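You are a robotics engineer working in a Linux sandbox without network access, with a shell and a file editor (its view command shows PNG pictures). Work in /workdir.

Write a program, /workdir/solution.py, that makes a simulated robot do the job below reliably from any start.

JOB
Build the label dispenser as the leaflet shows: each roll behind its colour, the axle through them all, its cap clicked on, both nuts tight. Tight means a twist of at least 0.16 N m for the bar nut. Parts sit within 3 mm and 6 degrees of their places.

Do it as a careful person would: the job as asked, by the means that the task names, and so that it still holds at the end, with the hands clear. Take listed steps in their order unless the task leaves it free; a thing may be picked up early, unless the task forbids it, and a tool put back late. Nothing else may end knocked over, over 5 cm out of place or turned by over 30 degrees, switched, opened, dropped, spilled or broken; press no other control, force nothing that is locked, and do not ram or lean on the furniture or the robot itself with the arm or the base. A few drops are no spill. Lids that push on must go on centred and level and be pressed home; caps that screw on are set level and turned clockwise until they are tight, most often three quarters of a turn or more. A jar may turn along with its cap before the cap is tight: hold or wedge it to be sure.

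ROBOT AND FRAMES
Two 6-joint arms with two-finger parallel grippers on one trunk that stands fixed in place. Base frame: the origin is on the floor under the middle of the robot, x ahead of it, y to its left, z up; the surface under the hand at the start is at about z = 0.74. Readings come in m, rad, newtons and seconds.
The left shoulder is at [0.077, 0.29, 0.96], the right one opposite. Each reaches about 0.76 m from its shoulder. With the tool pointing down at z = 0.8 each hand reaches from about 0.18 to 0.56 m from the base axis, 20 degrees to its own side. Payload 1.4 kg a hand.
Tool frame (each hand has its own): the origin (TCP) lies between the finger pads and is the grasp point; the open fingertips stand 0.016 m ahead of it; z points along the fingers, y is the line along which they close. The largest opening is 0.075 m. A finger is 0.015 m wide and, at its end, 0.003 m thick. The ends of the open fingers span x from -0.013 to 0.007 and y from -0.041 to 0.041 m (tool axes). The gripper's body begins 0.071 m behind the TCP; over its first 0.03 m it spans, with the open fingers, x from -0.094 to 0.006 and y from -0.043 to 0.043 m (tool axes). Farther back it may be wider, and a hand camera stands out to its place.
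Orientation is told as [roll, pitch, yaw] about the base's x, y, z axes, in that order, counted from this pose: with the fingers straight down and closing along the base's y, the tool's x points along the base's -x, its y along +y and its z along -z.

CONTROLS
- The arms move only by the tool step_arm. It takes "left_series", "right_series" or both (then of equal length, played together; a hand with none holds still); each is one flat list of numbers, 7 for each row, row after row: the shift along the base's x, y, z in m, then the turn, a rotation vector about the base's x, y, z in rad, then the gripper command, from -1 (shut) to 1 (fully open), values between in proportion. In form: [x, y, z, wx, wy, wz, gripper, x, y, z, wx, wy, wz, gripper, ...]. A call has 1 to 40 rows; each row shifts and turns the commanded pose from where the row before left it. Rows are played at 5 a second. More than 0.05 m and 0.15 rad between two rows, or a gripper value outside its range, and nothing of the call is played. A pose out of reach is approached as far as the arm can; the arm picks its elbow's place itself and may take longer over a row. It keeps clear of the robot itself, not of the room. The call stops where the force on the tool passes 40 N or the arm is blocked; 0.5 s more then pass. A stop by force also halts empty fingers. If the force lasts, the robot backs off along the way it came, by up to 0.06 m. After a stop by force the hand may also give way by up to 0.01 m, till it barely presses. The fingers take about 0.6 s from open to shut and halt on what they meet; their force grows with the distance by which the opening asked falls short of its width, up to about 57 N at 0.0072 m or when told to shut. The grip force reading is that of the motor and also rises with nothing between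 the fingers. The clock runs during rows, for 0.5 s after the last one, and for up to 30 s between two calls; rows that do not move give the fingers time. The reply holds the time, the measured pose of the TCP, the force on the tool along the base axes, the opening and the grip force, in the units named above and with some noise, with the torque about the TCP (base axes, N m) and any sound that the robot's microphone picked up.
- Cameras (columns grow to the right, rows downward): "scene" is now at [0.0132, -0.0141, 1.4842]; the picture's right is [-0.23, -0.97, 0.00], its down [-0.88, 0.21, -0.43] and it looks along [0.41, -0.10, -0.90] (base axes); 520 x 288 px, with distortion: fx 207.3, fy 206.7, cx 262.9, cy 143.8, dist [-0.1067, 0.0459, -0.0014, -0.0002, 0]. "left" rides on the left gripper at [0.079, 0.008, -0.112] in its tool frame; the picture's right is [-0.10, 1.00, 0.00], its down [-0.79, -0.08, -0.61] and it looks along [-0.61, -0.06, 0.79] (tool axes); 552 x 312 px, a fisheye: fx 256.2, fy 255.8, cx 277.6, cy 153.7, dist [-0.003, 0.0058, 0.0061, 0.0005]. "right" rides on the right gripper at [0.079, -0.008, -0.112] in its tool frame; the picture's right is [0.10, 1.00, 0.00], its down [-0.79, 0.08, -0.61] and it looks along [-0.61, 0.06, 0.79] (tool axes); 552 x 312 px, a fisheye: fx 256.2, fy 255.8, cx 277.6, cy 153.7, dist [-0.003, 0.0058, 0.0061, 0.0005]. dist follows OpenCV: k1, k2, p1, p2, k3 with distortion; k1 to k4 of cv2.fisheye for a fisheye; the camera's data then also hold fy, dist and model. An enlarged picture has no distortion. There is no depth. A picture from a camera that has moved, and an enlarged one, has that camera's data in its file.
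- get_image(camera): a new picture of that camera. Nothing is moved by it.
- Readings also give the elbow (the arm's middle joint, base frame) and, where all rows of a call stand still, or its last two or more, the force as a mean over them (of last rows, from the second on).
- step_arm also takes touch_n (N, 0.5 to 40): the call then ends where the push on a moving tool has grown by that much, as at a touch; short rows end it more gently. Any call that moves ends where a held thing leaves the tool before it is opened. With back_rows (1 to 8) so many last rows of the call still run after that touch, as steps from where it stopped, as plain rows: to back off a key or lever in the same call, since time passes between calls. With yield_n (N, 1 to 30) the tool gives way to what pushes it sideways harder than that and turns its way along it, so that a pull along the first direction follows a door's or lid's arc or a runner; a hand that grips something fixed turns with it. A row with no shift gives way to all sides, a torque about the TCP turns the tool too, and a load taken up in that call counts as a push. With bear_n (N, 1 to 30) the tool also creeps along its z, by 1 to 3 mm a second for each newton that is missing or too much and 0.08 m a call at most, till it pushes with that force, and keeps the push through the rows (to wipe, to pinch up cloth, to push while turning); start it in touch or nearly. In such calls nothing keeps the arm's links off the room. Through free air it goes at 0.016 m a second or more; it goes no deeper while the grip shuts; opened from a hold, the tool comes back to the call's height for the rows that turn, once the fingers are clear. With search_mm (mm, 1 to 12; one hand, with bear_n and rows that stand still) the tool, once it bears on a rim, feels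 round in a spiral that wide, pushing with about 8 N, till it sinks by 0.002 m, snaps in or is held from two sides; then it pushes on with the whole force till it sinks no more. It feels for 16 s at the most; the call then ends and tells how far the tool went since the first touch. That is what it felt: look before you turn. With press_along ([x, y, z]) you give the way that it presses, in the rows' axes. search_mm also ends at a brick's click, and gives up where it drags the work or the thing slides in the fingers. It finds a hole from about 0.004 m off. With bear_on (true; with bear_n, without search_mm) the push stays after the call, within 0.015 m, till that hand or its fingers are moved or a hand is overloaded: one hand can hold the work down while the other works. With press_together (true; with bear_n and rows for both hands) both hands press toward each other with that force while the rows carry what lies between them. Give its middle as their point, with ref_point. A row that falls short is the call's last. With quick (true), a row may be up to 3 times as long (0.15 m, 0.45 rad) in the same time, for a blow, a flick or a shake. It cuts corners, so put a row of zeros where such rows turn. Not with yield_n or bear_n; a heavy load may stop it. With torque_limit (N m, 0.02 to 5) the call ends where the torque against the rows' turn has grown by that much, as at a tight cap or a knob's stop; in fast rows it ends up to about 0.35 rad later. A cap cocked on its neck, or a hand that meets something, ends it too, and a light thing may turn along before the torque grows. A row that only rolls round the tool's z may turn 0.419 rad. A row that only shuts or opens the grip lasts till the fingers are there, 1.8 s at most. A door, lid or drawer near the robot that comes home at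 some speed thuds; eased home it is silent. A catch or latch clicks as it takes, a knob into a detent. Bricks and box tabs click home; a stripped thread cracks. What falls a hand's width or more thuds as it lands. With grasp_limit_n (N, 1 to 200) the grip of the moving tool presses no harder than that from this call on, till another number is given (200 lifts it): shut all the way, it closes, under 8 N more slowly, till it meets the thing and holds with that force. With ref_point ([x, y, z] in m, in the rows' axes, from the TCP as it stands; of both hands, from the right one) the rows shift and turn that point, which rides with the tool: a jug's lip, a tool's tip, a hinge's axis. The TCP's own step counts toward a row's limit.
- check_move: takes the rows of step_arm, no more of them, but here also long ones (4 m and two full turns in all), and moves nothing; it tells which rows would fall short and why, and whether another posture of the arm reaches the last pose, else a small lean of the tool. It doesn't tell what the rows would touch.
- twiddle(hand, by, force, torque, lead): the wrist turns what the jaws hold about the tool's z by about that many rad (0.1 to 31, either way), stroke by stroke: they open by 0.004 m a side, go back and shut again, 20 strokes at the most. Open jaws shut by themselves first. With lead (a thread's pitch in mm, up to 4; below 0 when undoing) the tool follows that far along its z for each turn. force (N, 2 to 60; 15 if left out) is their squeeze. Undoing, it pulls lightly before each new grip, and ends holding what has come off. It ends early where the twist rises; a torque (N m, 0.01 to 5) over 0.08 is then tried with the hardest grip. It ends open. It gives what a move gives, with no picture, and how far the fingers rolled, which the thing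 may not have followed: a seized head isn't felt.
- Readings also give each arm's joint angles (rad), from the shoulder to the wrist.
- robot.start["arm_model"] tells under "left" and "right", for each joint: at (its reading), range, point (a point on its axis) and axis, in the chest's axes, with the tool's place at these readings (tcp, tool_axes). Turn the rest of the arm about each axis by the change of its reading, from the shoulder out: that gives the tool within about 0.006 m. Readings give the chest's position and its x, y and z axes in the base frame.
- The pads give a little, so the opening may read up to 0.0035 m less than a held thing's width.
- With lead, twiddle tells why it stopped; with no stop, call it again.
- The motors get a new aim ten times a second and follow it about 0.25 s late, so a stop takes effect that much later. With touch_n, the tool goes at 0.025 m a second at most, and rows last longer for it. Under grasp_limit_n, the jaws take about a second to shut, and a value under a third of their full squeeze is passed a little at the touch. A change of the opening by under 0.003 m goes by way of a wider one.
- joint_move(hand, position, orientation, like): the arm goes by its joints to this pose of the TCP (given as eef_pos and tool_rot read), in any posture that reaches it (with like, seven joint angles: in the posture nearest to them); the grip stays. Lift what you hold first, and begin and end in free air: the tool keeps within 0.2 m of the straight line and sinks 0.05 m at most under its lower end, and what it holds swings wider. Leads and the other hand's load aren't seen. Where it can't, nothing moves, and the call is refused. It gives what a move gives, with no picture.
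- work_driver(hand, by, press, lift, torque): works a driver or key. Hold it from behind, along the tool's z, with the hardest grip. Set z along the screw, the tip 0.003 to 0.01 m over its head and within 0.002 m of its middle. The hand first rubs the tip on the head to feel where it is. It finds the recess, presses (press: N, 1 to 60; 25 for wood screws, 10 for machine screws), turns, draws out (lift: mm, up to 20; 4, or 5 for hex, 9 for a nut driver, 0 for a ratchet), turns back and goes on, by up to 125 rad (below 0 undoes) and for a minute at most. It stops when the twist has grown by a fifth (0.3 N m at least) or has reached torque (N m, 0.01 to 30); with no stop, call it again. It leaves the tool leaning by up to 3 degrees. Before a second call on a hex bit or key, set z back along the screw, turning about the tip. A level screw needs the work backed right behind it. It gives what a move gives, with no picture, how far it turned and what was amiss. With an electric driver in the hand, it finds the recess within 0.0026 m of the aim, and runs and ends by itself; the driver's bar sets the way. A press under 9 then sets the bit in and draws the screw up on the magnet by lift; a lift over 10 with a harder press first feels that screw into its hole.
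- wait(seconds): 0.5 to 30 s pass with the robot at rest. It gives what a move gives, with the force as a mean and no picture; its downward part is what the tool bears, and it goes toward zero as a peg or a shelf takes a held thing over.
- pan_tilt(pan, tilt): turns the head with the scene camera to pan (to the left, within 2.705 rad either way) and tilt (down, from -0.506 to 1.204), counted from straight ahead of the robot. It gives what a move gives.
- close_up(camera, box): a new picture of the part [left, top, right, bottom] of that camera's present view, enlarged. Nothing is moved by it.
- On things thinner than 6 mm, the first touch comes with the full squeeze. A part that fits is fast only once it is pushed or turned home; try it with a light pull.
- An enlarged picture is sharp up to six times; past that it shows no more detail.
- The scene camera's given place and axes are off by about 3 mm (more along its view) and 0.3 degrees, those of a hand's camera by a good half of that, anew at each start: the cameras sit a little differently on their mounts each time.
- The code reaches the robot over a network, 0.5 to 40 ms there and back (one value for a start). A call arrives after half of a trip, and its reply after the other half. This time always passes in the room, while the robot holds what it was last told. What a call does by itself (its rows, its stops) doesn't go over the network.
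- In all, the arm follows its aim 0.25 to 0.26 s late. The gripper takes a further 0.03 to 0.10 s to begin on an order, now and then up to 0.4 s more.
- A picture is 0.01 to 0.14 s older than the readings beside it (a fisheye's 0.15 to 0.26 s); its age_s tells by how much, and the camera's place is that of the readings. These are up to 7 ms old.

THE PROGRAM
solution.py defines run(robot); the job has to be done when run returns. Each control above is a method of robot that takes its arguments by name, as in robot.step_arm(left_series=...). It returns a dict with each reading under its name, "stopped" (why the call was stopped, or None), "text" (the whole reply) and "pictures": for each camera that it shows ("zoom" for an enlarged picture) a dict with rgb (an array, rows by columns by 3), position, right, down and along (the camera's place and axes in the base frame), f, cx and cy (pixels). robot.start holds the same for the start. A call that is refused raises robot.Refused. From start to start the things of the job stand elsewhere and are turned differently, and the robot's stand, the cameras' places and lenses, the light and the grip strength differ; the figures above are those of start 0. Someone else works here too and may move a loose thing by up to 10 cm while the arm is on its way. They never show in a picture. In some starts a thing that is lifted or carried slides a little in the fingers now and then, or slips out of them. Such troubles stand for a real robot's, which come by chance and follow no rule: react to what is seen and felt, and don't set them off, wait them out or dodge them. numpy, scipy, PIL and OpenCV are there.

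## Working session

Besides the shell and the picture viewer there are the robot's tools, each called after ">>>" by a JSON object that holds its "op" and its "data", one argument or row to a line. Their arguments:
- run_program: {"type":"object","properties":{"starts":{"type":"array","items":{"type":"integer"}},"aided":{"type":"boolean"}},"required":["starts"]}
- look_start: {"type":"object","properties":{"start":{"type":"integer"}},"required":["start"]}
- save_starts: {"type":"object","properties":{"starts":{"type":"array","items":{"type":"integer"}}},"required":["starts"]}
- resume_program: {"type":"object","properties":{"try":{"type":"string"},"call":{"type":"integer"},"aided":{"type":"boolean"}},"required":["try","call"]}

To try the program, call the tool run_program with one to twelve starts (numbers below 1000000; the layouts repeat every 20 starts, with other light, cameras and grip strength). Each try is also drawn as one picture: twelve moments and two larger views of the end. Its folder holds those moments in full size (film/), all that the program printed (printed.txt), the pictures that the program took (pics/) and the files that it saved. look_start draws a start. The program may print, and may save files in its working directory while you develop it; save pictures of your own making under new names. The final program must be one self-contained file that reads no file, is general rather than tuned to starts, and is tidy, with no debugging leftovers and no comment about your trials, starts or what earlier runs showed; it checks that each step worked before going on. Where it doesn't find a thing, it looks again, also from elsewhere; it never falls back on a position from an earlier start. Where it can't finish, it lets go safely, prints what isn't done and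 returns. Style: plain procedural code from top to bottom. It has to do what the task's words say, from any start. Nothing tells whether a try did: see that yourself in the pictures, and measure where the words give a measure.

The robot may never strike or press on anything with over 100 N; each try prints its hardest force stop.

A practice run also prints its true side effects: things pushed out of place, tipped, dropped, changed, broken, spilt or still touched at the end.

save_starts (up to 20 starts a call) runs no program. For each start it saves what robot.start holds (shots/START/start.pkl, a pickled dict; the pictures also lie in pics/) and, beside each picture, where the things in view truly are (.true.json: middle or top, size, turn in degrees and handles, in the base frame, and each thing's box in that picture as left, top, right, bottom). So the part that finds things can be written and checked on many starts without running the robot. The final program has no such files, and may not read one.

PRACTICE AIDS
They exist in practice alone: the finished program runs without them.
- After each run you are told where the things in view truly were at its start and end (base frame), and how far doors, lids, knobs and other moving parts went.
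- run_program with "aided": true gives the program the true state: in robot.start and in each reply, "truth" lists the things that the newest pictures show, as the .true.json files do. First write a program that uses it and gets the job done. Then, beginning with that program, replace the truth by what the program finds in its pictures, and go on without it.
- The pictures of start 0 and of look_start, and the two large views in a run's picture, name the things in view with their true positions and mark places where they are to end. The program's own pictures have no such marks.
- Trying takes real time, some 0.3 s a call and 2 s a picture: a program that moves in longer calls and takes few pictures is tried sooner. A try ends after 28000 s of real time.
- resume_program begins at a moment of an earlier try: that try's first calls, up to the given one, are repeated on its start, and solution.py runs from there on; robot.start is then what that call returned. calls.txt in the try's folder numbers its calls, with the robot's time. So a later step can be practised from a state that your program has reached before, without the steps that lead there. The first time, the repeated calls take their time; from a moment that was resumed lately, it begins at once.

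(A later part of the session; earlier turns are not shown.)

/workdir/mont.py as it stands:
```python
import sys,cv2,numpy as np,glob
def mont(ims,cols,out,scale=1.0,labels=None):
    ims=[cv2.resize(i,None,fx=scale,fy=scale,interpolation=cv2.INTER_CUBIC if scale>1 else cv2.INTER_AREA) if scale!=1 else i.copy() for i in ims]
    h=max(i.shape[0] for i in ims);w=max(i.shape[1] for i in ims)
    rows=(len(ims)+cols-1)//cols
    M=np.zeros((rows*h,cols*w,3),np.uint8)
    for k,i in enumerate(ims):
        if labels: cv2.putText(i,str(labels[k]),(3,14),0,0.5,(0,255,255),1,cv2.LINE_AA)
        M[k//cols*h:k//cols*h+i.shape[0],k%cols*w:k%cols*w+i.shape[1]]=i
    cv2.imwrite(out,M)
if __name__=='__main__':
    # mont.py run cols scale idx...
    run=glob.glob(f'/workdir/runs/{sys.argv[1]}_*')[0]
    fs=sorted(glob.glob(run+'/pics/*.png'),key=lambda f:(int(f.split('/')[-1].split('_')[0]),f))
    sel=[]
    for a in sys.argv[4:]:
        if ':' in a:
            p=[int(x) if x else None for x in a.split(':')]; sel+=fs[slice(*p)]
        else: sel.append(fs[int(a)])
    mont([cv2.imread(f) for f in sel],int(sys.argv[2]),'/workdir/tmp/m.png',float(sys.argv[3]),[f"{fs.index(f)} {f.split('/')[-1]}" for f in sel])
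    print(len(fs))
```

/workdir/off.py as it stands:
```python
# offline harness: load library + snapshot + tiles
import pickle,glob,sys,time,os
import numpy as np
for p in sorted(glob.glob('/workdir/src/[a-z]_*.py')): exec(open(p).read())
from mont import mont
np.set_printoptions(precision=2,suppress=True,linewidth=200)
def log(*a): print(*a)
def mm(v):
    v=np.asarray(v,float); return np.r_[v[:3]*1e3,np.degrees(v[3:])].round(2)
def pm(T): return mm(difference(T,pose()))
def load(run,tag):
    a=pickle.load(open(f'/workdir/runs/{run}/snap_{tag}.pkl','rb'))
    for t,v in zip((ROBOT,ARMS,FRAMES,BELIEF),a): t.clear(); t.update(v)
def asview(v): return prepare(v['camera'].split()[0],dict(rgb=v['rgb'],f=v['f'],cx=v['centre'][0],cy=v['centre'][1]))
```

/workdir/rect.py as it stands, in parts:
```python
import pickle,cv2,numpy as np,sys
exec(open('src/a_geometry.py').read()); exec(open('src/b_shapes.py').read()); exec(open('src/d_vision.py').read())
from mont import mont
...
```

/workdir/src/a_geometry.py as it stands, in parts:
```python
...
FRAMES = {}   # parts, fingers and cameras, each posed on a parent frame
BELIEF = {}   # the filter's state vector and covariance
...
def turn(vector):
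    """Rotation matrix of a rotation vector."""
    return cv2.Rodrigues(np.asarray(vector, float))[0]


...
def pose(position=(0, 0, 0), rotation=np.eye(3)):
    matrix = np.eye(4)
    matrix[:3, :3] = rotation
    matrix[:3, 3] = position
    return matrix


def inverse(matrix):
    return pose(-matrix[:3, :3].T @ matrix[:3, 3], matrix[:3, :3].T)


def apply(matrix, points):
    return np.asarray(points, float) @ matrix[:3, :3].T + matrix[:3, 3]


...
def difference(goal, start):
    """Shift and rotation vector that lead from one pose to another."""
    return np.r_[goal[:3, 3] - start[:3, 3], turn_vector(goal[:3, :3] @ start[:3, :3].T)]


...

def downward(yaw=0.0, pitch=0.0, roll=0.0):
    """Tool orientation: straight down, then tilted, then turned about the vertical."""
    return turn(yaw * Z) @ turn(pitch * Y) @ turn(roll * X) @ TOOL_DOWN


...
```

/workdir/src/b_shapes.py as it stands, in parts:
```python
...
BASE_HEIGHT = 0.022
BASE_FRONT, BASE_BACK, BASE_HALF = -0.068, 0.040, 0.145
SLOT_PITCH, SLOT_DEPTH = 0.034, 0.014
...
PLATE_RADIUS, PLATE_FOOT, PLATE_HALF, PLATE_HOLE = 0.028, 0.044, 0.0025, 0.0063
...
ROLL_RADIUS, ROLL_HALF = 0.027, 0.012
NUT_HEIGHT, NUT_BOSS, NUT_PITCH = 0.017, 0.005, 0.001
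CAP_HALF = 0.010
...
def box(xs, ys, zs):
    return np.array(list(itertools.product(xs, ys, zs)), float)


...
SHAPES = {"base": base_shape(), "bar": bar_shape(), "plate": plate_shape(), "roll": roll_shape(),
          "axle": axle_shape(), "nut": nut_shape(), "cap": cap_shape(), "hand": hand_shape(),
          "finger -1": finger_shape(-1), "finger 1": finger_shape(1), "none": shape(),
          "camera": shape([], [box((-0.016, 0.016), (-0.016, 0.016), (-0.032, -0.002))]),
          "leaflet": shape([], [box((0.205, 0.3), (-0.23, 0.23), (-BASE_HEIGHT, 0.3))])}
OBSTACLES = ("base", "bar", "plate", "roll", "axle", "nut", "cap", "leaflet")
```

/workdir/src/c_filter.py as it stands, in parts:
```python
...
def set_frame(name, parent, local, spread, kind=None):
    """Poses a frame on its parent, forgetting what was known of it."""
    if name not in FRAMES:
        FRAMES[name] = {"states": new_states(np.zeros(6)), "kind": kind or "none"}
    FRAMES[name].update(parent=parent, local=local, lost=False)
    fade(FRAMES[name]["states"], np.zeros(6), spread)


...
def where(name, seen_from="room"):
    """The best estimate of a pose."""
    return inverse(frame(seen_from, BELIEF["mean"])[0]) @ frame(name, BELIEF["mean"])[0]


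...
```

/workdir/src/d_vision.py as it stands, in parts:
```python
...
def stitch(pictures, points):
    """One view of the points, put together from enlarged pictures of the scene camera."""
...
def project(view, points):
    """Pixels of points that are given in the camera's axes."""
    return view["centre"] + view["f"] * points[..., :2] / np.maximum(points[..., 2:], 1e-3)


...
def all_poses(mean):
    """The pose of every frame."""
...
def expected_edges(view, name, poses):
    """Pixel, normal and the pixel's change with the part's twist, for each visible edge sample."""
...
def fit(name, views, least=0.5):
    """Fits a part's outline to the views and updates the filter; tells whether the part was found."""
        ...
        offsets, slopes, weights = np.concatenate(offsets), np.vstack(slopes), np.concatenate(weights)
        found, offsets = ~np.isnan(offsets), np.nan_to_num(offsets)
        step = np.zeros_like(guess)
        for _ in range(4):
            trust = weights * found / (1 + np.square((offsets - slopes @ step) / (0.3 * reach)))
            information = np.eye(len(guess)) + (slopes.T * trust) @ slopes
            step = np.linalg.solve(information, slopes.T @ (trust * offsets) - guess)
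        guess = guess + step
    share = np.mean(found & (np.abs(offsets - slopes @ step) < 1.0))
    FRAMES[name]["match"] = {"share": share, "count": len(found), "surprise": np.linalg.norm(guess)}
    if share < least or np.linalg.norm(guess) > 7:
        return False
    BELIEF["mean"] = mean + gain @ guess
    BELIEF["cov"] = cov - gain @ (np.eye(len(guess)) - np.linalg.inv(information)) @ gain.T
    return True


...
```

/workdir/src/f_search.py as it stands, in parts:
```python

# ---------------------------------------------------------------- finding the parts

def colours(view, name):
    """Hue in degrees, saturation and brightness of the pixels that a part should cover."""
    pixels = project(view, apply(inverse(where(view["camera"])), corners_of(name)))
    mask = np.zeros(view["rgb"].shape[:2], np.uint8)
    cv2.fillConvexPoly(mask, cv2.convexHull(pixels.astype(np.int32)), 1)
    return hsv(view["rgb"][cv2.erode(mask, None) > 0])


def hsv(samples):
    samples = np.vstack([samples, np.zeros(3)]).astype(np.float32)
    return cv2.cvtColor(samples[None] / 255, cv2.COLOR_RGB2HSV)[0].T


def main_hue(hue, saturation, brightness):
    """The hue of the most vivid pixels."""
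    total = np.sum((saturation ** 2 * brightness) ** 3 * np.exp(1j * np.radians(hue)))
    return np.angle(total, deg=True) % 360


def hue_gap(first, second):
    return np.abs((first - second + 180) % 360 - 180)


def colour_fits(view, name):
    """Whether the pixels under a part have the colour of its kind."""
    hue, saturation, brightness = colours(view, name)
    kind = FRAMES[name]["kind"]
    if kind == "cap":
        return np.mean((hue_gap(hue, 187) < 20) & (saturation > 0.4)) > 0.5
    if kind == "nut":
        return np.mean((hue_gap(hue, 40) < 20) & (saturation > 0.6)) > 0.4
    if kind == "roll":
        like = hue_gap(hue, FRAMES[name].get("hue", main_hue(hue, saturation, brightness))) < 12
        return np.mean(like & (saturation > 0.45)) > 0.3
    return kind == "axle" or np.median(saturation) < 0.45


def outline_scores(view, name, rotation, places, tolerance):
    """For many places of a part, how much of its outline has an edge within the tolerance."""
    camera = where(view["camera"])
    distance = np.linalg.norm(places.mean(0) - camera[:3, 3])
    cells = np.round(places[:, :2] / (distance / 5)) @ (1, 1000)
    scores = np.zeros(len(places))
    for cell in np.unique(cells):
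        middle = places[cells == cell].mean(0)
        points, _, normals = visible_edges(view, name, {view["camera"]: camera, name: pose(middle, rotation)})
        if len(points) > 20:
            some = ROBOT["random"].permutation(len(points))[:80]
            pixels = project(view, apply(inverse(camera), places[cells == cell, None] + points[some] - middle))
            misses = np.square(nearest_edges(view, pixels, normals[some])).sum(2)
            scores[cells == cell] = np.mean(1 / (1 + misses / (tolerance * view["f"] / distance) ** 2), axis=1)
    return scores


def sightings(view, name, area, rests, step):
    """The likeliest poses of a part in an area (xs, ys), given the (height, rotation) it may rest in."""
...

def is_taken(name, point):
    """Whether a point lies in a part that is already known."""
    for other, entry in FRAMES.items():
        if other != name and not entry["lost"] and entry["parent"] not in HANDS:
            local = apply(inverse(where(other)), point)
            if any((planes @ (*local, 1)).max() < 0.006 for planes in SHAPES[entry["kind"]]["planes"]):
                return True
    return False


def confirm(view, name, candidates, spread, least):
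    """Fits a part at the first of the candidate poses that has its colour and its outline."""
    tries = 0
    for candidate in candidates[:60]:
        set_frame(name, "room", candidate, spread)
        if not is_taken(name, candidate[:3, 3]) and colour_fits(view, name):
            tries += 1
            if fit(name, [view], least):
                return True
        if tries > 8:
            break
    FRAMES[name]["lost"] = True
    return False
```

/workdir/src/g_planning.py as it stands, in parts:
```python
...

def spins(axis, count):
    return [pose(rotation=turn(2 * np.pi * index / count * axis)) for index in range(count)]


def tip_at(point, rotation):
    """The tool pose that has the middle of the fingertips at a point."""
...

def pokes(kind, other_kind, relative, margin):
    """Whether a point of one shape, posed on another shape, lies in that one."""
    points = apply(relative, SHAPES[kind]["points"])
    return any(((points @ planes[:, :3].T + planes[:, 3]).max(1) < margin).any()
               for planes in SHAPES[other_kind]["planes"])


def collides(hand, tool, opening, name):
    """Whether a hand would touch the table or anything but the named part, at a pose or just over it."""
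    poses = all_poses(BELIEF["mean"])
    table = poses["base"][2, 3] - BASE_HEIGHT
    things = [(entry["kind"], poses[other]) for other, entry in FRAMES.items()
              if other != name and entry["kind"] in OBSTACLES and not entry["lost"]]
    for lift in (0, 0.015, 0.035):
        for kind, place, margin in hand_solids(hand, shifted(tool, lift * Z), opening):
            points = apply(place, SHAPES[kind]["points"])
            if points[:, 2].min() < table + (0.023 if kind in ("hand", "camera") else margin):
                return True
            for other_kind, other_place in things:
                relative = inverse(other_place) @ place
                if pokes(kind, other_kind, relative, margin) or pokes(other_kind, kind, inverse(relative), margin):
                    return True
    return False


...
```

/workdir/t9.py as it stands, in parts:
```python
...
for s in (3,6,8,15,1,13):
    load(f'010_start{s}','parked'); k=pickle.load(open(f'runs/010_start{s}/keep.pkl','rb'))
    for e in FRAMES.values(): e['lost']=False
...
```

View /workdir/tmp/m.png

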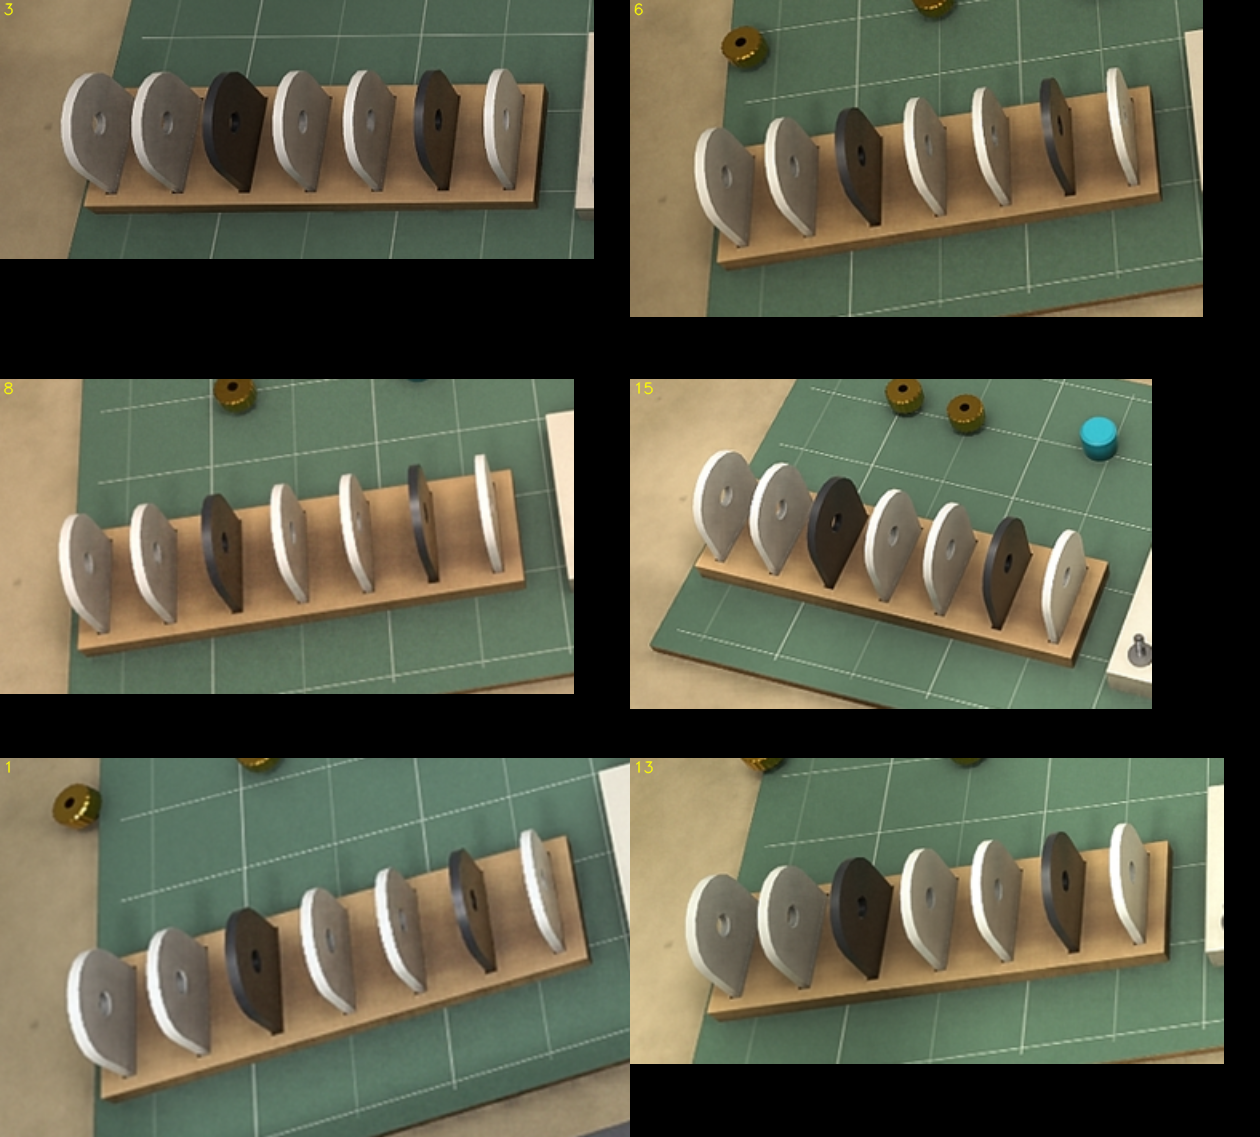

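View /workdir/tmp/m2.png

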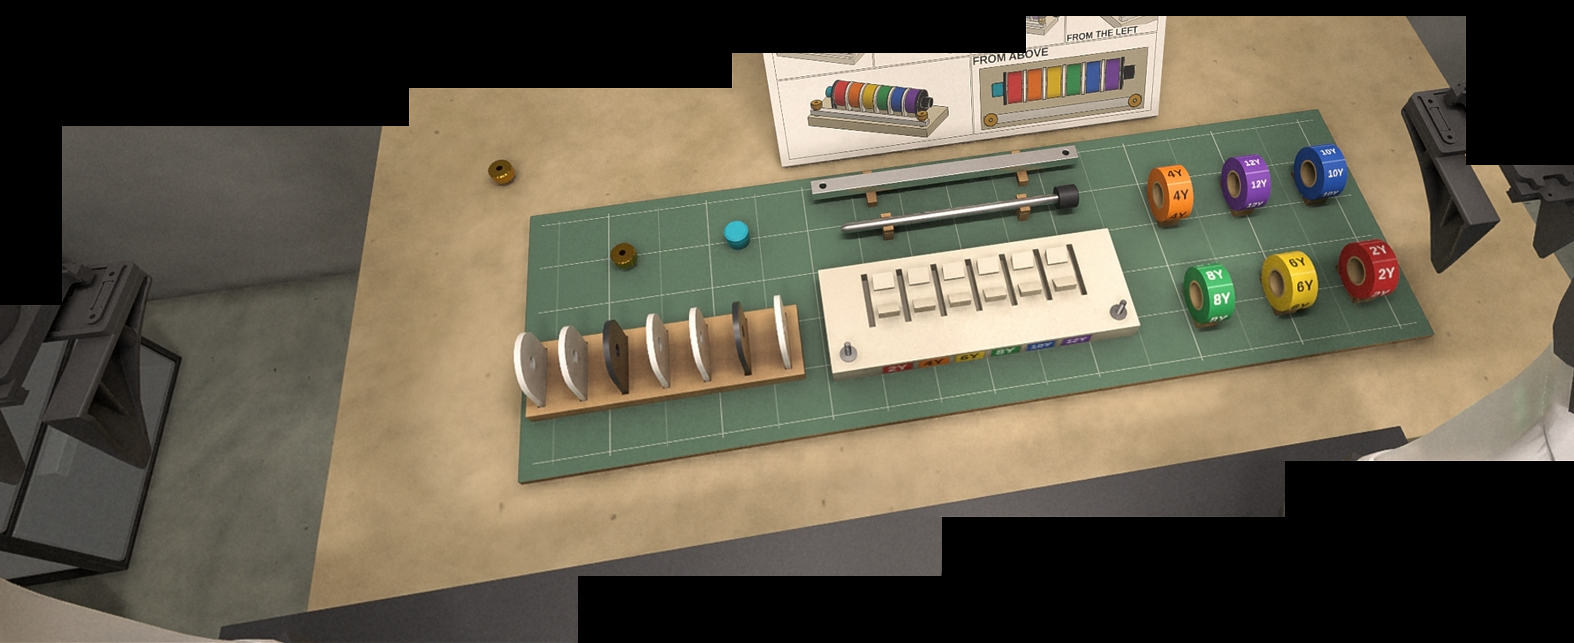

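```bash
cd /workdir && for d in runs/010_* runs/005_*; do echo $d $(stat -c '%y' $d/snap_parked.pkl $d/snap_cal.pkl $d/film.png $d/solution.py $d/log.txt 2>/dev/null | cut -c12-19); done; grep SNAP runs/010_*/log.txt; for d in runs/018_start3 runs/019_start3 runs/020_start3 runs/021_start3; do echo $d $(stat -c '%y' $d/solution.py $d/log.txt $d/film.png| cut -c12-19); done; grep SNAP runs/018_start3/log.txt
```

```text
runs/010_start1 00:27:24 00:27:54 00:00:00 00:27:13 00:27:54
runs/010_start13 00:27:24 00:27:53 00:00:00 00:27:14 00:27:53
runs/010_start15 00:28:03 00:28:23 00:00:00 00:27:57 00:28:23
runs/010_start3 00:27:24 00:27:54 00:00:00 00:27:14 00:27:54
runs/010_start6 00:27:24 00:27:53 00:00:00 00:27:14 00:27:53
runs/010_start8 00:28:03 00:28:24 00:00:00 00:27:56 00:28:24
runs/005_start11 00:00:00 00:04:12
runs/005_start3 00:00:00 00:04:12
runs/005_start5 00:00:00 00:04:09
runs/005_start6 00:00:00 00:04:12
runs/010_start1/log.txt:SNAP parked call 11
runs/010_start1/log.txt:SNAP cal call 28
runs/010_start13/log.txt:SNAP parked call 11
runs/010_start13/log.txt:SNAP cal call 28
runs/010_start15/log.txt:SNAP parked call 11
runs/010_start15/log.txt:SNAP cal call 28
runs/010_start3/log.txt:SNAP parked call 11
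runs/010_start3/log.txt:SNAP cal call 28
runs/010_start6/log.txt:SNAP parked call 11
runs/010_start6/log.txt:SNAP cal call 28
runs/010_start8/log.txt:SNAP parked call 11
runs/010_start8/log.txt:SNAP cal call 28
runs/018_start3 01:20:49 01:37:49 00:00:00
runs/019_start3 01:42:36 01:58:56 00:00:00
runs/020_start3 02:04:34 02:09:04 00:00:00
runs/021_start3 02:11:14 02:15:18 00:00:00
SNAP bar call 69
SNAP nut1 call 193
SNAP nut2 call 346
SNAP plate2 call 399
SNAP plate5 call 453
SNAP plate1 call 502
SNAP plate3 call 555
SNAP plate4 call 608
SNAP plate6 call 654
SNAP plate7 call 703
SNAP red call 761
```

```bash
cd /workdir && grep -n "STROKE" runs/018_start3/log.txt | cut -c1-150; awk '/SNAP nut1/{exit} {a[NR]=$0} END{for(i=NR-32;i<NR;i++)print a[i]}' runs/018_start3/log.txt | cut -c1-330
```

```text
138:STROKE False 0.01 0.006112238351576427 [ 0.04 -0.03  6.11  0.22  0.29  0.  ]
156:STROKE False 0.08 0.005475662598747599 [ 0.01 -0.02  5.48 -0.04  0.02 -0.  ]
171:STROKE False 0.04 0.004935122186195129 [-0.    0.02  4.94 -0.    0.18  0.  ]
183:STROKE False 0.03 0.0041761081650329435 [-0.    0.03  4.18  0.02  0.04 -0.  ]
195:STROKE False 0.0 0.0035351413827812705 [ 0.02  0.    3.54  0.01  0.05 -0.  ]
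210:STROKE False 0.05 0.0029367186866228745 [ 0.04  0.07  2.94 -0.09  0.29  0.  ]
222:STROKE False 0.05 0.0022935819896026666 [ 0.04 -0.01  2.29 -0.09  0.33 -0.  ]
234:STROKE False 0.07 0.0016295760930266634 [-0.03  0.    1.63 -0.29 -0.24 -0.  ]
252:STROKE False 0.05 0.0008665653103896998 [-0.02  0.03  0.87 -0.23 -0.33 -0.  ]
267:STROKE True -0.12 0.0004825408221235672 [ 0.05 -0.09  0.48 -0.15  0.29 -0.  ]
390:STROKE False 0.06 0.00609651622738433 [-0.02 -0.06  6.1   0.07  0.14 -0.  ]
408:STROKE False 0.05 0.005466200340276728 [ 0.03 -0.04  5.47  0.2   0.13 -0.  ]
423:STROKE False 0.02 0.004855864804310828 [-0.01 -0.04  4.86  0.08  0.12 -0.  ]
438:STROKE False 0.03 0.0043326141422176945 [ 0.03 -0.04  4.33 -0.1  -0.04 -0.  ]
450:STROKE False 0.05 0.003739269308787929 [ 0.02 -0.01  3.74 -0.07  0.01 -0.  ]
465:STROKE False 0.02 0.0030155310324053164 [-0.02 -0.    3.02 -0.01  0.03  0.  ]
477:STROKE False 0.03 0.002382855578713594 [ 0.05 -0.03  2.38  0.05  0.06  0.  ]
489:STROKE False 0.02 0.0017813594180143277 [ 0.02 -0.02  1.78 -0.06  0.07  0.  ]
504:STROKE False 0.09 0.0011566977197011163 [ 0.01 -0.01  1.16  0.12  0.08  0.  ]
519:STROKE True -0.14 0.0006243038581818516 [-0.06 -0.1   0.62  0.05  0.01 -0.  ]
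>> steer left . . 0.001 2
   fit86 base ['l'] ok 0.995 215 0.77 moved [-0.4  0.8 -0.4  0.1  0.1  0.1]
   fit87 nut 1 ['l'] ok 0.745 98 0.594 moved [ 0.1 -0.  -0.1  0.1  0.2 -0. ]
#176 t=250.0 step_arm left n=2 d=[ 0.7   1.32 -0.6  -0.11 -0.28  0.85]  p [0.2824, 0.1309, 0.8057] F [1.5, -1.4, -1.1] M [0.0, 0.06, -0.02] gap 0.0356 
   fit88 base ['l'] ok 1 211 1.76 moved [ 0.8  0.9 -0.6  0.1 -0.   0.2]
   fit89 nut 1 ['l'] ok 0.816 98 0.816 moved [ 0.1 -0.  -0.  -0.   0.1 -0. ]
#178 t=251.1 step_arm left n=2 d=[ 0.15  1.19 -0.46  0.02 -0.14  0.36]  p [0.2823, 0.132, 0.8053] F [2.3, -2.3, -1.3] M [0.02, 0.05, -0.04] gap 0.0356 
   fit90 base ['l'] ok 1 212 0.849 moved [-0.1  0.6 -0.5  0.1  0.1  0.1]
   fit91 nut 1 ['l'] ok 0.786 98 0.256 moved [ 0.  0. -0.  0. -0. -0.]
   steer -> 0.6
#180 t=253.0 step_arm left n=2 d=[0. 0. 0. 0. 0. 0.] {'grasp_limit_n': 42} p [0.2827, 0.1319, 0.8052] F [-2.5, -0.9, -0.8] M [0.04, -0.1, 0.01] gap 0.023 
#181 t=259.8 step_arm left n=31 d=[  -0.02    3.17    0.16   -4.54    5.22 -223.34] {'torque_limit': 0.22, 'grasp_limit_n': 42} p [0.2831, 0.1349, 0.8062] F [1.8, -3.1, 3.3] M [-0.12, 0.09, 0.05] gap 0.023 
#182 t=261.1 step_arm left n=2 d=[0. 0. 0. 0. 0. 0.]  p [0.283, 0.1346, 0.8063] F [0.5, -1.1, -0.4] M [0.01, -0.02, 0.03] gap 0.036 
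   fit92 base ['l'] ok 0.969 254 0.568 moved [ 0.8  0.   0.3 -0.1 -0.   0.1]
   fit93 nut 1 ['l'] ok 0.867 98 0.407 moved [-0.   0.  -0.2 -0.2 -0.3 -0. ]
STROKE False 0.05 0.0008665653103896998 [-0.02  0.03  0.87 -0.23 -0.33 -0.  ]
#184 t=262.4 step_arm left n=3 d=[-0.97 -0.39 -0.61 -0.28 -0.36 -1.13]  p [0.2819, 0.1358, 0.8043] F [1.5, -2.1, -0.6] M [0.04, 0.03, 0.02] gap 0.036 
#185 t=269.1 step_arm left n=31 d=[  0.01  -3.14  -0.74   4.46  -5.05 223.34]  p [0.2828, 0.133, 0.8035] F [0.0, -0.8, -0.8] M [0.02, -0.02, -0.02] gap 0.036 
>> steer left . . 0.001 2
   fit94 base ['l'] ok 1 214 0.528 moved [-0.8  0.4 -0.8  0.1  0.1  0. ]
   fit95 nut 1 ['l'] ok 0.857 98 0.512 moved [ 0.1 -0.   0.   0.1  0.2 -0. ]
#187 t=270.2 step_arm left n=2 d=[-0.57 -1.49  0.89  0.22 -0.18  0.76]  p [0.2808, 0.1307, 0.8038] F [3.2, -1.1, -0.6] M [-0.01, 0.01, -0.07] gap 0.036 
   fit96 base ['l'] ok 0.995 212 1.12 moved [-1.6 -0.5 -0.4  0.   0.1 -0.2]
   fit97 nut 1 ['l'] ok 0.827 98 0.375 moved [-0.  -0.  -0.1 -0.  -0.1  0. ]
   steer -> 0.49
#189 t=272.2 step_arm left n=2 d=[0. 0. 0. 0. 0. 0.] {'grasp_limit_n': 42} p [0.2819, 0.1309, 0.8038] F [-0.3, 0.6, 0.4] M [-0.05, -0.18, 0.04] gap 0.023 
#190 t=278.9 step_arm left n=31 d=[   0.06    3.25    0.18   -4.67    5.35 -223.33] {'torque_limit': 0.22, 'grasp_limit_n': 42} p [0.2814, 0.1335, 0.8059] F [-1.2, 3.3, 0.4] M [0.0, 0.09, -0.12] gap 0.023 stopped in row 28 (left hand): the torque grew by the amount asked; the commanded pose is now the measured one
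#191 t=280.4 step_arm left n=2 d=[0. 0. 0. 0. 0. 0.]  p [0.2815, 0.1336, 0.8059] F [-2.2, 1.0, -1.0] M [0.01, 0.02, -0.05] gap 0.036 
   fit98 base ['l'] ok 0.947 304 0.672 moved [ 0.9 -0.6  1.  -0.1 -0.1  0. ]
   fit99 nut 1 ['l'] ok 0.856 97 0.567 moved [ 0.1 -0.1  0.2 -0.2  0.3  0. ]
STROKE True -0.12 0.0004825408221235672 [ 0.05 -0.09  0.48 -0.15  0.29 -0.  ]
#193 t=282.1 step_arm left n=5 d=[ 0.    0.   54.56  0.    0.    0.  ]  p [0.2827, 0.1332, 0.8603] F [-0.3, 0.6, -1.8] M [-0.03, -0.01, -0.01] gap 0.036 
```

```bash
cd /workdir && cp -r src src_bak1 && python - <<'EOF'
p='src/f_search.py'; s=open(p).read()
mid=s[s.index('def outline_scores'):s.index('def confirm')]
head='''

# ---------------------------------------------------------------- finding the parts

TABLE_HEIGHT = 0.745
WORKSPACE = (0.17, 0.69), (-0.64, 0.64)
ROLLS = [f"roll {number}" for number in range(1, 7)]
END_PLATES = ["end plate 1", "end plate 2"]
DIVIDERS = [f"divider {number}" for number in range(1, 6)]
KIT = {"bar": ["bar"], "axle": ["axle"], "plate": END_PLATES + DIVIDERS, "roll": ROLLS, "cap": ["cap"],
       "nut": ["nut 1", "nut 2"]}

# Ways to rest: the height over the table and the tilt about the part's x. The first is as the kit is laid out.
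RESTS = {"bar": [(0.016, 0), (0.006, 0)], "axle": [(0.019, 0), (0.0085, -0.033)],
         "plate": [(0.046, 0), (PLATE_HALF, np.pi / 2)],
         "roll": [(0.030, 0), (ROLL_RADIUS, 0), (ROLL_HALF, np.pi / 2)],
         "cap": [(CAP_HALF, 0), (0.012, np.pi / 2)],
         "nut": [(0, 0), (NUT_HEIGHT, np.pi), (0.012, np.pi / 2)]}


def colours(view, points):
    """Hue in degrees, saturation and brightness of a view at points of the room."""
    pixels = project(view, apply(inverse(where(view["camera"])), points))
    column, row = np.clip(pixels.round(), 0, view["size"] - 1).astype(int).T
    return cv2.cvtColor(view["rgb"][None, row, column].astype(np.float32) / 255, cv2.COLOR_RGB2HSV)[0].T


def main_hue(hue, saturation, brightness):
    """The hue of the most vivid samples."""
    total = np.sum((saturation ** 2 * brightness) ** 3 * np.exp(1j * np.radians(hue)))
    return np.angle(total, deg=True) % 360


def hue_gap(first, second):
    return np.abs((first - second + 180) % 360 - 180)


def top_points(name):
    """Points on those faces of a part that look upward."""
    model, place = SHAPES[FRAMES[name]["kind"]], where(name)
    points = []
    for corners, planes in zip(model["corners"], model["planes"]):
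        for plane in planes[planes[:, :3] @ place[2, :3] > 0.6]:
            face = corners[np.abs(corners @ plane[:3] + plane[3]) < 1e-5]
            points.append(0.55 * face + 0.45 * face.mean(0))
    return apply(place, np.vstack(points))


def colour_fits(view, name):
    """Whether a view shows a part's own colour where the part is thought to be."""
    hue, saturation, brightness = colours(view, top_points(name))
    kind = FRAMES[name]["kind"]
    if kind == "cap":
        return np.mean((hue_gap(hue, 187) < 20) & (saturation > 0.4)) > 0.5
    if kind == "nut":
        return np.mean((hue_gap(hue, 40) < 20) & (saturation > 0.6)) > 0.4
    if kind == "roll":
        gaps = [hue_gap(main_hue(hue, saturation, brightness), FRAMES[roll]["hue"]) for roll in ROLLS]
        return ROLLS[np.argmin(gaps)] == name and min(gaps) < 25 and np.mean(saturation > 0.45) > 0.4
    if kind == "plate":
        return np.median(saturation) < 0.3 and (np.median(brightness) < 0.55) == (name in END_PLATES)
    return True


def read_labels(view):
    """Notes the colour of the label in front of each roll's place, from left to right."""
    patch = box((BASE_FRONT,), np.linspace(-0.011, 0.011, 23), np.linspace(-0.02, -0.003, 12))
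    hues = [main_hue(*colours(view, apply(where("base"), patch + (2.5 - index) * SLOT_PITCH * Y)))
            for index in range(len(ROLLS))]
    for name, hue in zip(ROLLS, hues):
        FRAMES[name]["hue"] = hue
    return min(hue_gap(*pair) for pair in itertools.combinations(hues, 2)) > 10


'''
tail='''def confirm(view, name, candidates, spread, least):
    """Fits a part at the candidate pose where its outline matches best, if its colour is right there."""
    fitted = []
    for candidate in [place for place in candidates[:100] if not is_taken(name, place[:3, 3])][:16]:
        set_frame(name, "room", candidate, spread)
        before = dict(BELIEF)
        if fit(name, [view], least) and colour_fits(view, name) and not is_taken(name, where(name)[:3, 3]):
            fitted.append((FRAMES[name]["share"], where(name)))
        BELIEF.update(before)
    if fitted:
        set_frame(name, "room", max(fitted, key=lambda entry: entry[0])[1], spread)
    FRAMES[name]["lost"] = not (fitted and fit(name, [view], least))
    return not FRAMES[name]["lost"]


def locate_base(view):
    set_frame("base", "room", pose(), np.zeros(6), "base")
    rests = [(TABLE_HEIGHT + BASE_HEIGHT, turn(yaw * Z)) for yaw in np.arange(-10, 11) * 0.05]
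    candidates = sightings(view, "base", ((0.25, 0.55), (-0.3, 0.3)), rests, 0.005)
    return confirm(view, "base", candidates, [0.005, 0.005, 0.01, 1e-4, 1e-4, 0.03], 0.85)


def locate(view, name, anyhow=False):
    """Searches a view for a part that rests as the kit is laid out, or else anyhow."""
    kind, base = FRAMES[name]["kind"], where("base")
    rests = []
    for height, tilt in RESTS[kind] if anyhow else RESTS[kind][:1]:
        same_all_round = kind in ("nut", "cap") and tilt != np.pi / 2 or kind == "roll" and tilt
        count = 1 if same_all_round else {"bar": 72, "axle": 72}.get(kind, 16) if anyhow else 1 + (kind == "axle")
        rests += [(base[2, 3] - BASE_HEIGHT + height, base[:3, :3] @ spin[:3, :3] @ turn(tilt * X))
                  for spin in spins(Z, count)]
    spread = [0.003, 0.008 if kind == "axle" else 0.003, 0.002] + [0.02] * 2 + [0.1 if anyhow else 0.02]
    return confirm(view, name, sightings(view, name, WORKSPACE, rests, 0.0025), spread, 0.6)
'''
open(p,'w').write(head+mid+tail)
p='src/g_planning.py'; s=open(p).read()
sp='''def spins(axis, count):
    return [pose(rotation=turn(2 * np.pi * index / count * axis)) for index in range(count)]


'''
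s=s.replace(sp,''); open(p,'w').write(s)
p='src/a_geometry.py'; s=open(p).read()
s=s.replace('def downward(',sp+'def downward('); open(p,'w').write(s)
p='src/d_vision.py'; s=open(p).read()
s=s.replace('''    share = np.mean(found & (np.abs(offsets - slopes @ step) < 1.0))
    FRAMES[name]["match"] = {"share": share, "count": len(found), "surprise": np.linalg.norm(guess)}
    if share < least or''','''    FRAMES[name]["share"] = np.mean(found & (np.abs(offsets - slopes @ step) < 1.0))
    FRAMES[name]["match"] = {"share": FRAMES[name]["share"], "count": len(found), "surprise": np.linalg.norm(guess)}
    if FRAMES[name]["share"] < least or''')
open(p,'w').write(s)
EOF
cat > t2.py <<'EOF'
exec(open('off.py').read())
for s in (3,6,8,15,1,13):
    load(f'010_start{s}','parked'); k=pickle.load(open(f'runs/010_start{s}/keep.pkl','rb'))
    for e in FRAMES.values(): e['lost']=False
    T={n:(FRAMES[n]['kind'],where(n),FRAMES[n].get('dark')) for n in FRAMES if FRAMES[n]['kind'] in('base','bar','axle','plate','roll','cap')}
    for n in T: del FRAMES[n]
    v=stitch([dict(rgb=t['rgb'],f=t['f'],cx=t['centre'][0],cy=t['centre'][1]) for t in k['tiles']],box(*WORKSPACE,(0.74,0.82)))
    t0=time.time()
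    print(s,v['size'],'base',locate_base(v),round(FRAMES['base']['share'],2),mm(difference(where('base'),T['base'][1])),round(time.time()-t0,1))
    set_frame('leaflet','base',pose(),np.zeros(6),'leaflet')
    for kind,names in KIT.items():
        for n in names: set_frame(n,'room',pose(),np.zeros(6),kind); FRAMES[n]['lost']=True
    print('  labels',read_labels(v),[round(FRAMES[n]['hue']) for n in ROLLS])
    for kind,names in KIT.items():
        t0=time.time(); out=[]
        for n in names:
            ok=locate(v,n)
            d=min([(np.linalg.norm(where(n,'base')[:3,3]-(inverse(T['base'][1])@T[m][1])[:3,3]),m+('D' if T[m][2] else '')) for m in T if T[m][0]==kind] or [(0,'')])
            hs=colours(v,top_points(n))
            out.append(f"{'' if ok else 'FAIL'} {FRAMES[n].get('share',0):.2f} {d[0]*1e3:.1f} {d[1].replace('plate ','p').replace(' roll','')}"+(f" h{main_hue(*hs):.0f}" if kind=='roll' else f" s{np.median(hs[1]):.2f} v{np.median(hs[2]):.2f}" if kind=='plate' else f" {pm(where(n,'base'))[:3]}" if kind=='nut' else ''))
        print('  ',kind,round(time.time()-t0,1),' |'.join(out))
EOF
python t2.py 2>&1 | cut -c1-260
```

```text
3 [1636  527] base True 1.0 [-2.01  1.98  0.16  0.   -0.    0.07] 3.3
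  labels True [5, 27, 50, 134, 218, 267]
   bar 1.5  0.97 2.1 bar
   axle 2.3  0.82 22.2 axle
   plate 9.1  0.85 2.1 p2D s0.04 v0.22 | 0.77 0.3 p5D s0.06 v0.19 | 0.85 2.6 p3 s0.07 v0.89 | 0.84 1.4 p1 s0.07 v0.88 | 0.81 0.4 p6 s0.08 v0.82 | 0.82 0.4 p7 s0.08 v0.82 | 0.79 2.9 p4 s0.07 v0.86
   roll 7.7  0.89 0.9 red h1 | 0.98 0.2 orange h27 | 0.94 0.9 yellow h49 | 0.94 0.3 green h138 | 0.88 0.7 blue h221 | 0.91 0.4 purple h273
   cap 1.0  0.93 2.8 cap
   nut 2.1  0.97 0.0  [107.92 326.3  -21.65] | 0.94 0.0  [116.1  274.46 -22.05]
6 [1662  740] base True 0.98 [-4.6  -1.57  2.48  0.   -0.   -0.44] 3.4
  labels True [6, 26, 46, 122, 218, 285]
   bar 1.7  0.98 1.7 bar
   axle 2.3  0.83 8.1 axle
   plate 9.3  0.90 1.0 p2D s0.14 v0.26 | 0.89 83.3 p1 s0.25 v0.42 | 0.91 1.3 p3 s0.09 v0.97 | 0.90 1.3 p1 s0.09 v0.99 | 0.88 2.1 p4 s0.10 v0.97 | 0.82 2.9 p6 s0.11 v0.96 | 0.73 0.2 p7 s0.13 v0.92
   roll 7.9  0.94 0.8 red h2 | 0.98 0.8 orange h28 | 0.95 0.3 yellow h49 | 0.85 1.6 green h135 | 0.92 1.4 blue h220 | 0.90 1.1 purple h276
   cap 1.2  0.96 2.7 cap
   nut 2.5  0.95 0.0  [ 83.75 415.38 -22.2 ] | 0.95 0.0  [100.47 300.28 -22.  ]
8 [1649  722] base True 0.99 [-4.81  3.88 -4.64  0.    0.   -0.23] 3.2
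  labels True [8, 25, 47, 126, 220, 279]
   bar 1.6  0.98 1.2 bar
   axle 2.4  0.86 9.1 axle
   plate 9.0  0.87 37.2 p1 s0.18 v0.38 | 0.86 2.5 p5D s0.11 v0.30 | 0.88 1.3 p4 s0.06 v1.00 | 0.82 3.1 p1 s0.05 v1.00 | 0.86 3.3 p6 s0.06 v1.00 | 0.83 0.5 p3 s0.05 v1.00 | 0.80 3.2 p7 s0.09 v0.99
   roll 7.4  0.89 1.0 red h2 | 0.94 0.6 orange h28 | 0.94 0.9 yellow h47 | 0.87 0.8 green h137 | 0.90 1.4 blue h221 | 0.90 1.5 purple h277
   cap 1.1  0.95 2.5 cap
   nut 2.2  0.98 0.0  [218.26 458.52 -22.8 ] | 0.95 0.0  [ 93.98 332.98 -22.07]
15 [1643  849] base True 0.99 [-4.54 -0.53  0.15 -0.   -0.   -0.12] 3.2
  labels True [7, 27, 49, 126, 219, 277]
   bar 1.5  0.99 2.3 bar
   axle 2.3  0.80 54.5 axle
   plate 9.5  0.85 185.6 p1 s0.25 v0.47 | 0.85 250.6 p1 s0.23 v0.54 | 0.88 217.7 p1 s0.23 v0.55 | 0.90 2.1 p1 s0.02 v1.00 | 0.78 0.6 p6 s0.02 v1.00 | 0.83 0.6 p7 s0.03 v1.00 | 0.76 0.2 p4 s0.02 v0.99
   roll 8.2  0.91 1.7 red h2 | 0.99 0.3 orange h31 | 0.99 0.2 yellow h52 | 0.91 1.3 green h137 | 0.91 0.7 blue h220 | 0.90 0.6 purple h275
   cap 1.1  0.96 2.4 cap
   nut 2.3  0.96 0.0  [103.93 346.1  -22.  ] | 0.96 0.0  [ 99.86 299.95 -21.83]
1 [1700  903] base True 1.0 [-1.73  0.62 -4.98  0.   -0.    0.23] 3.7
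  labels True [5, 26, 51, 134, 220, 268]
   bar 1.7  0.98 1.4 bar
   axle 2.2  0.81 7.4 axle
   plate 9.2  0.87 1.6 p2D s0.04 v0.31 | 0.83 2.5 p5D s0.05 v0.30 | 0.92 1.7 p4 s0.02 v0.97 | 0.86 0.7 p1 s0.02 v0.98 | 0.88 1.5 p3 s0.02 v0.97 | 0.83 2.4 p6 s0.01 v0.96 | 0.82 3.0 p7 s0.02 v0.97
   roll 7.9  0.91 1.4 red h360 | 0.91 0.4 orange h29 | 0.93 1.3 yellow h51 | 0.87 0.4 green h141 | 0.83 0.3 blue h221 | 0.88 0.3 purple h269
   cap 1.0  0.88 2.3 cap
   nut 1.9  1.00 0.0  [115.93 335.11 -21.88] | 0.65 0.0  [110.43 437.17 -22.71]
13 [1743  711] base True 0.98 [ 1.32  4.44  0.69  0.   -0.    0.43] 3.3
  labels True [7, 28, 50, 125, 219, 278]
   bar 1.7  0.98 1.6 bar
   axle 2.4  0.86 8.3 axle
   plate 9.2  0.82 185.0 p1 s0.22 v0.52 | 0.88 217.0 p1 s0.22 v0.51 | 0.91 1.2 p1 s0.00 v1.00 | 0.82 3.3 p4 s0.05 v0.99 | 0.83 3.2 p3 s0.01 v1.00 | 0.76 0.2 p6 s0.08 v0.96 | 0.81 0.3 p7 s0.09 v0.94
   roll 7.9  0.88 0.4 red h2 | 0.98 0.6 orange h30 | 0.96 0.3 yellow h52 | 0.86 0.8 green h136 | 0.92 1.4 blue h219 | 0.91 0.1 purple h273
   cap 1.2  0.95 2.6 cap
   nut 2.3  0.98 0.0  [114.52 427.27 -22.49] | 0.93 0.0  [100.13 300.14 -22.12]
```

```bash
cd /workdir && python - <<'EOF'
p='src/f_search.py'; s=open(p).read()
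old=s[s.index('def is_taken'):s.index('def confirm')]
new='''def pokes(kind, other_kind, relative, margin):
    """Whether a point of one shape, posed on another shape, lies in that one."""
    points = apply(relative, SHAPES[kind]["points"])
    return any(((points @ planes[:, :3].T + planes[:, 3]).max(1) < margin).any()
               for planes in SHAPES[other_kind]["planes"])


def obstacles(name):
    """Kind and pose of all known things but the named one."""
    return [(entry["kind"], where(other)) for other, entry in FRAMES.items()
            if other != name and entry["kind"] in OBSTACLES and not entry["lost"]]


def is_taken(name, place, things):
    """Whether the core of a part at a pose would lie in one of the things."""
    core = place @ np.diag([0.7, 0.7, 0.7, 1])
    return any(pokes(FRAMES[name]["kind"], kind, inverse(other) @ core, 0.002) for kind, other in things)


'''
s=s.replace(old,new)
s=s.replace('''    fitted = []
    for candidate in [place for place in candidates[:100] if not is_taken(name, place[:3, 3])][:16]:
''','''    fitted, things = [], obstacles(name)
    for candidate in [place for place in candidates[:100] if not is_taken(name, place, things)][:12]:
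''').replace("not is_taken(name, where(name)[:3, 3])","not is_taken(name, where(name), things)")
open(p,'w').write(s)
p='src/g_planning.py'; s=open(p).read()
s=s[:s.index('def pokes')]+s[s.index('def collides'):]
s=s.replace('''    poses = all_poses(BELIEF["mean"])
    table = poses["base"][2, 3] - BASE_HEIGHT
    things = [(entry["kind"], poses[other]) for other, entry in FRAMES.items()
              if other != name and entry["kind"] in OBSTACLES and not entry["lost"]]
''','''    table, things = where("base")[2, 3] - BASE_HEIGHT, obstacles(name)
''')
open(p,'w').write(s)
EOF
cat > t10.py <<'EOF'
exec(open('off.py').read())
ims=[]
for s in (3,6,8,15,1,13):
    load(f'010_start{s}','parked'); k=pickle.load(open(f'runs/010_start{s}/keep.pkl','rb'))
    for e in FRAMES.values(): e['lost']=False
    T={n:(FRAMES[n]['kind'],where(n),FRAMES[n].get('dark')) for n in FRAMES if FRAMES[n]['kind'] in('base','bar','axle','plate','roll','cap')}
    for n in T: del FRAMES[n]
    v=stitch([dict(rgb=t['rgb'],f=t['f'],cx=t['centre'][0],cy=t['centre'][1]) for t in k['tiles']],box(*WORKSPACE,(0.74,0.82)))
    locate_base(v)
    set_frame('leaflet','base',pose(),np.zeros(6),'leaflet')
    for kind,names in KIT.items():
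        for n in names: set_frame(n,'room',pose(),np.zeros(6),kind); FRAMES[n]['lost']=True
    locate(v,'bar'); locate(v,'axle'); print(s,pm(where('axle','base')),pm(inverse(T['base'][1])@T['axle'][1]))
    px=expected_edges(v,'axle',all_poses(BELIEF['mean']))[0]
    lo=np.maximum(px.min(0)-(50,15),0).astype(int); hi=(px.max(0)+(50,15)).astype(int)
    im=cv2.resize(v['rgb'][lo[1]:hi[1],lo[0]:hi[0],::-1],None,fx=3,fy=3,interpolation=cv2.INTER_CUBIC)
    for u,w in (px-lo+0.5)*3: cv2.circle(im,(int(u),int(w)),1,(0,255,0),-1)
    ims.append(im)
mont(ims,1,'tmp/m.png',1.0,[str(s) for s in (3,6,8,15,1,13)])
EOF
python t10.py
```

```text
3 [ 78.06 -25.14  -3.04   0.13  -0.     0.07] [85. -4. -3.  0.  0.  0.]
6 [76.51 -2.99 -2.41 -0.11 -0.    0.08] [85. -4. -3.  0.  0.  0.]
8 [ 76.08  -3.45  -1.43  -0.     0.93 179.82] [85. -4. -3.  0.  0.  0.]
15 [ 143.78 -242.35   -3.47    0.      0.12  179.97] [85. -4. -3.  0.  0.  0.]
1 [  77.69   -3.16   -3.11   -0.     -0.42 -179.97] [85. -4. -3.  0.  0.  0.]
13 [76.79 -3.04 -3.3  -0.13  0.    0.01] [85. -4. -3.  0.  0.  0.]
```

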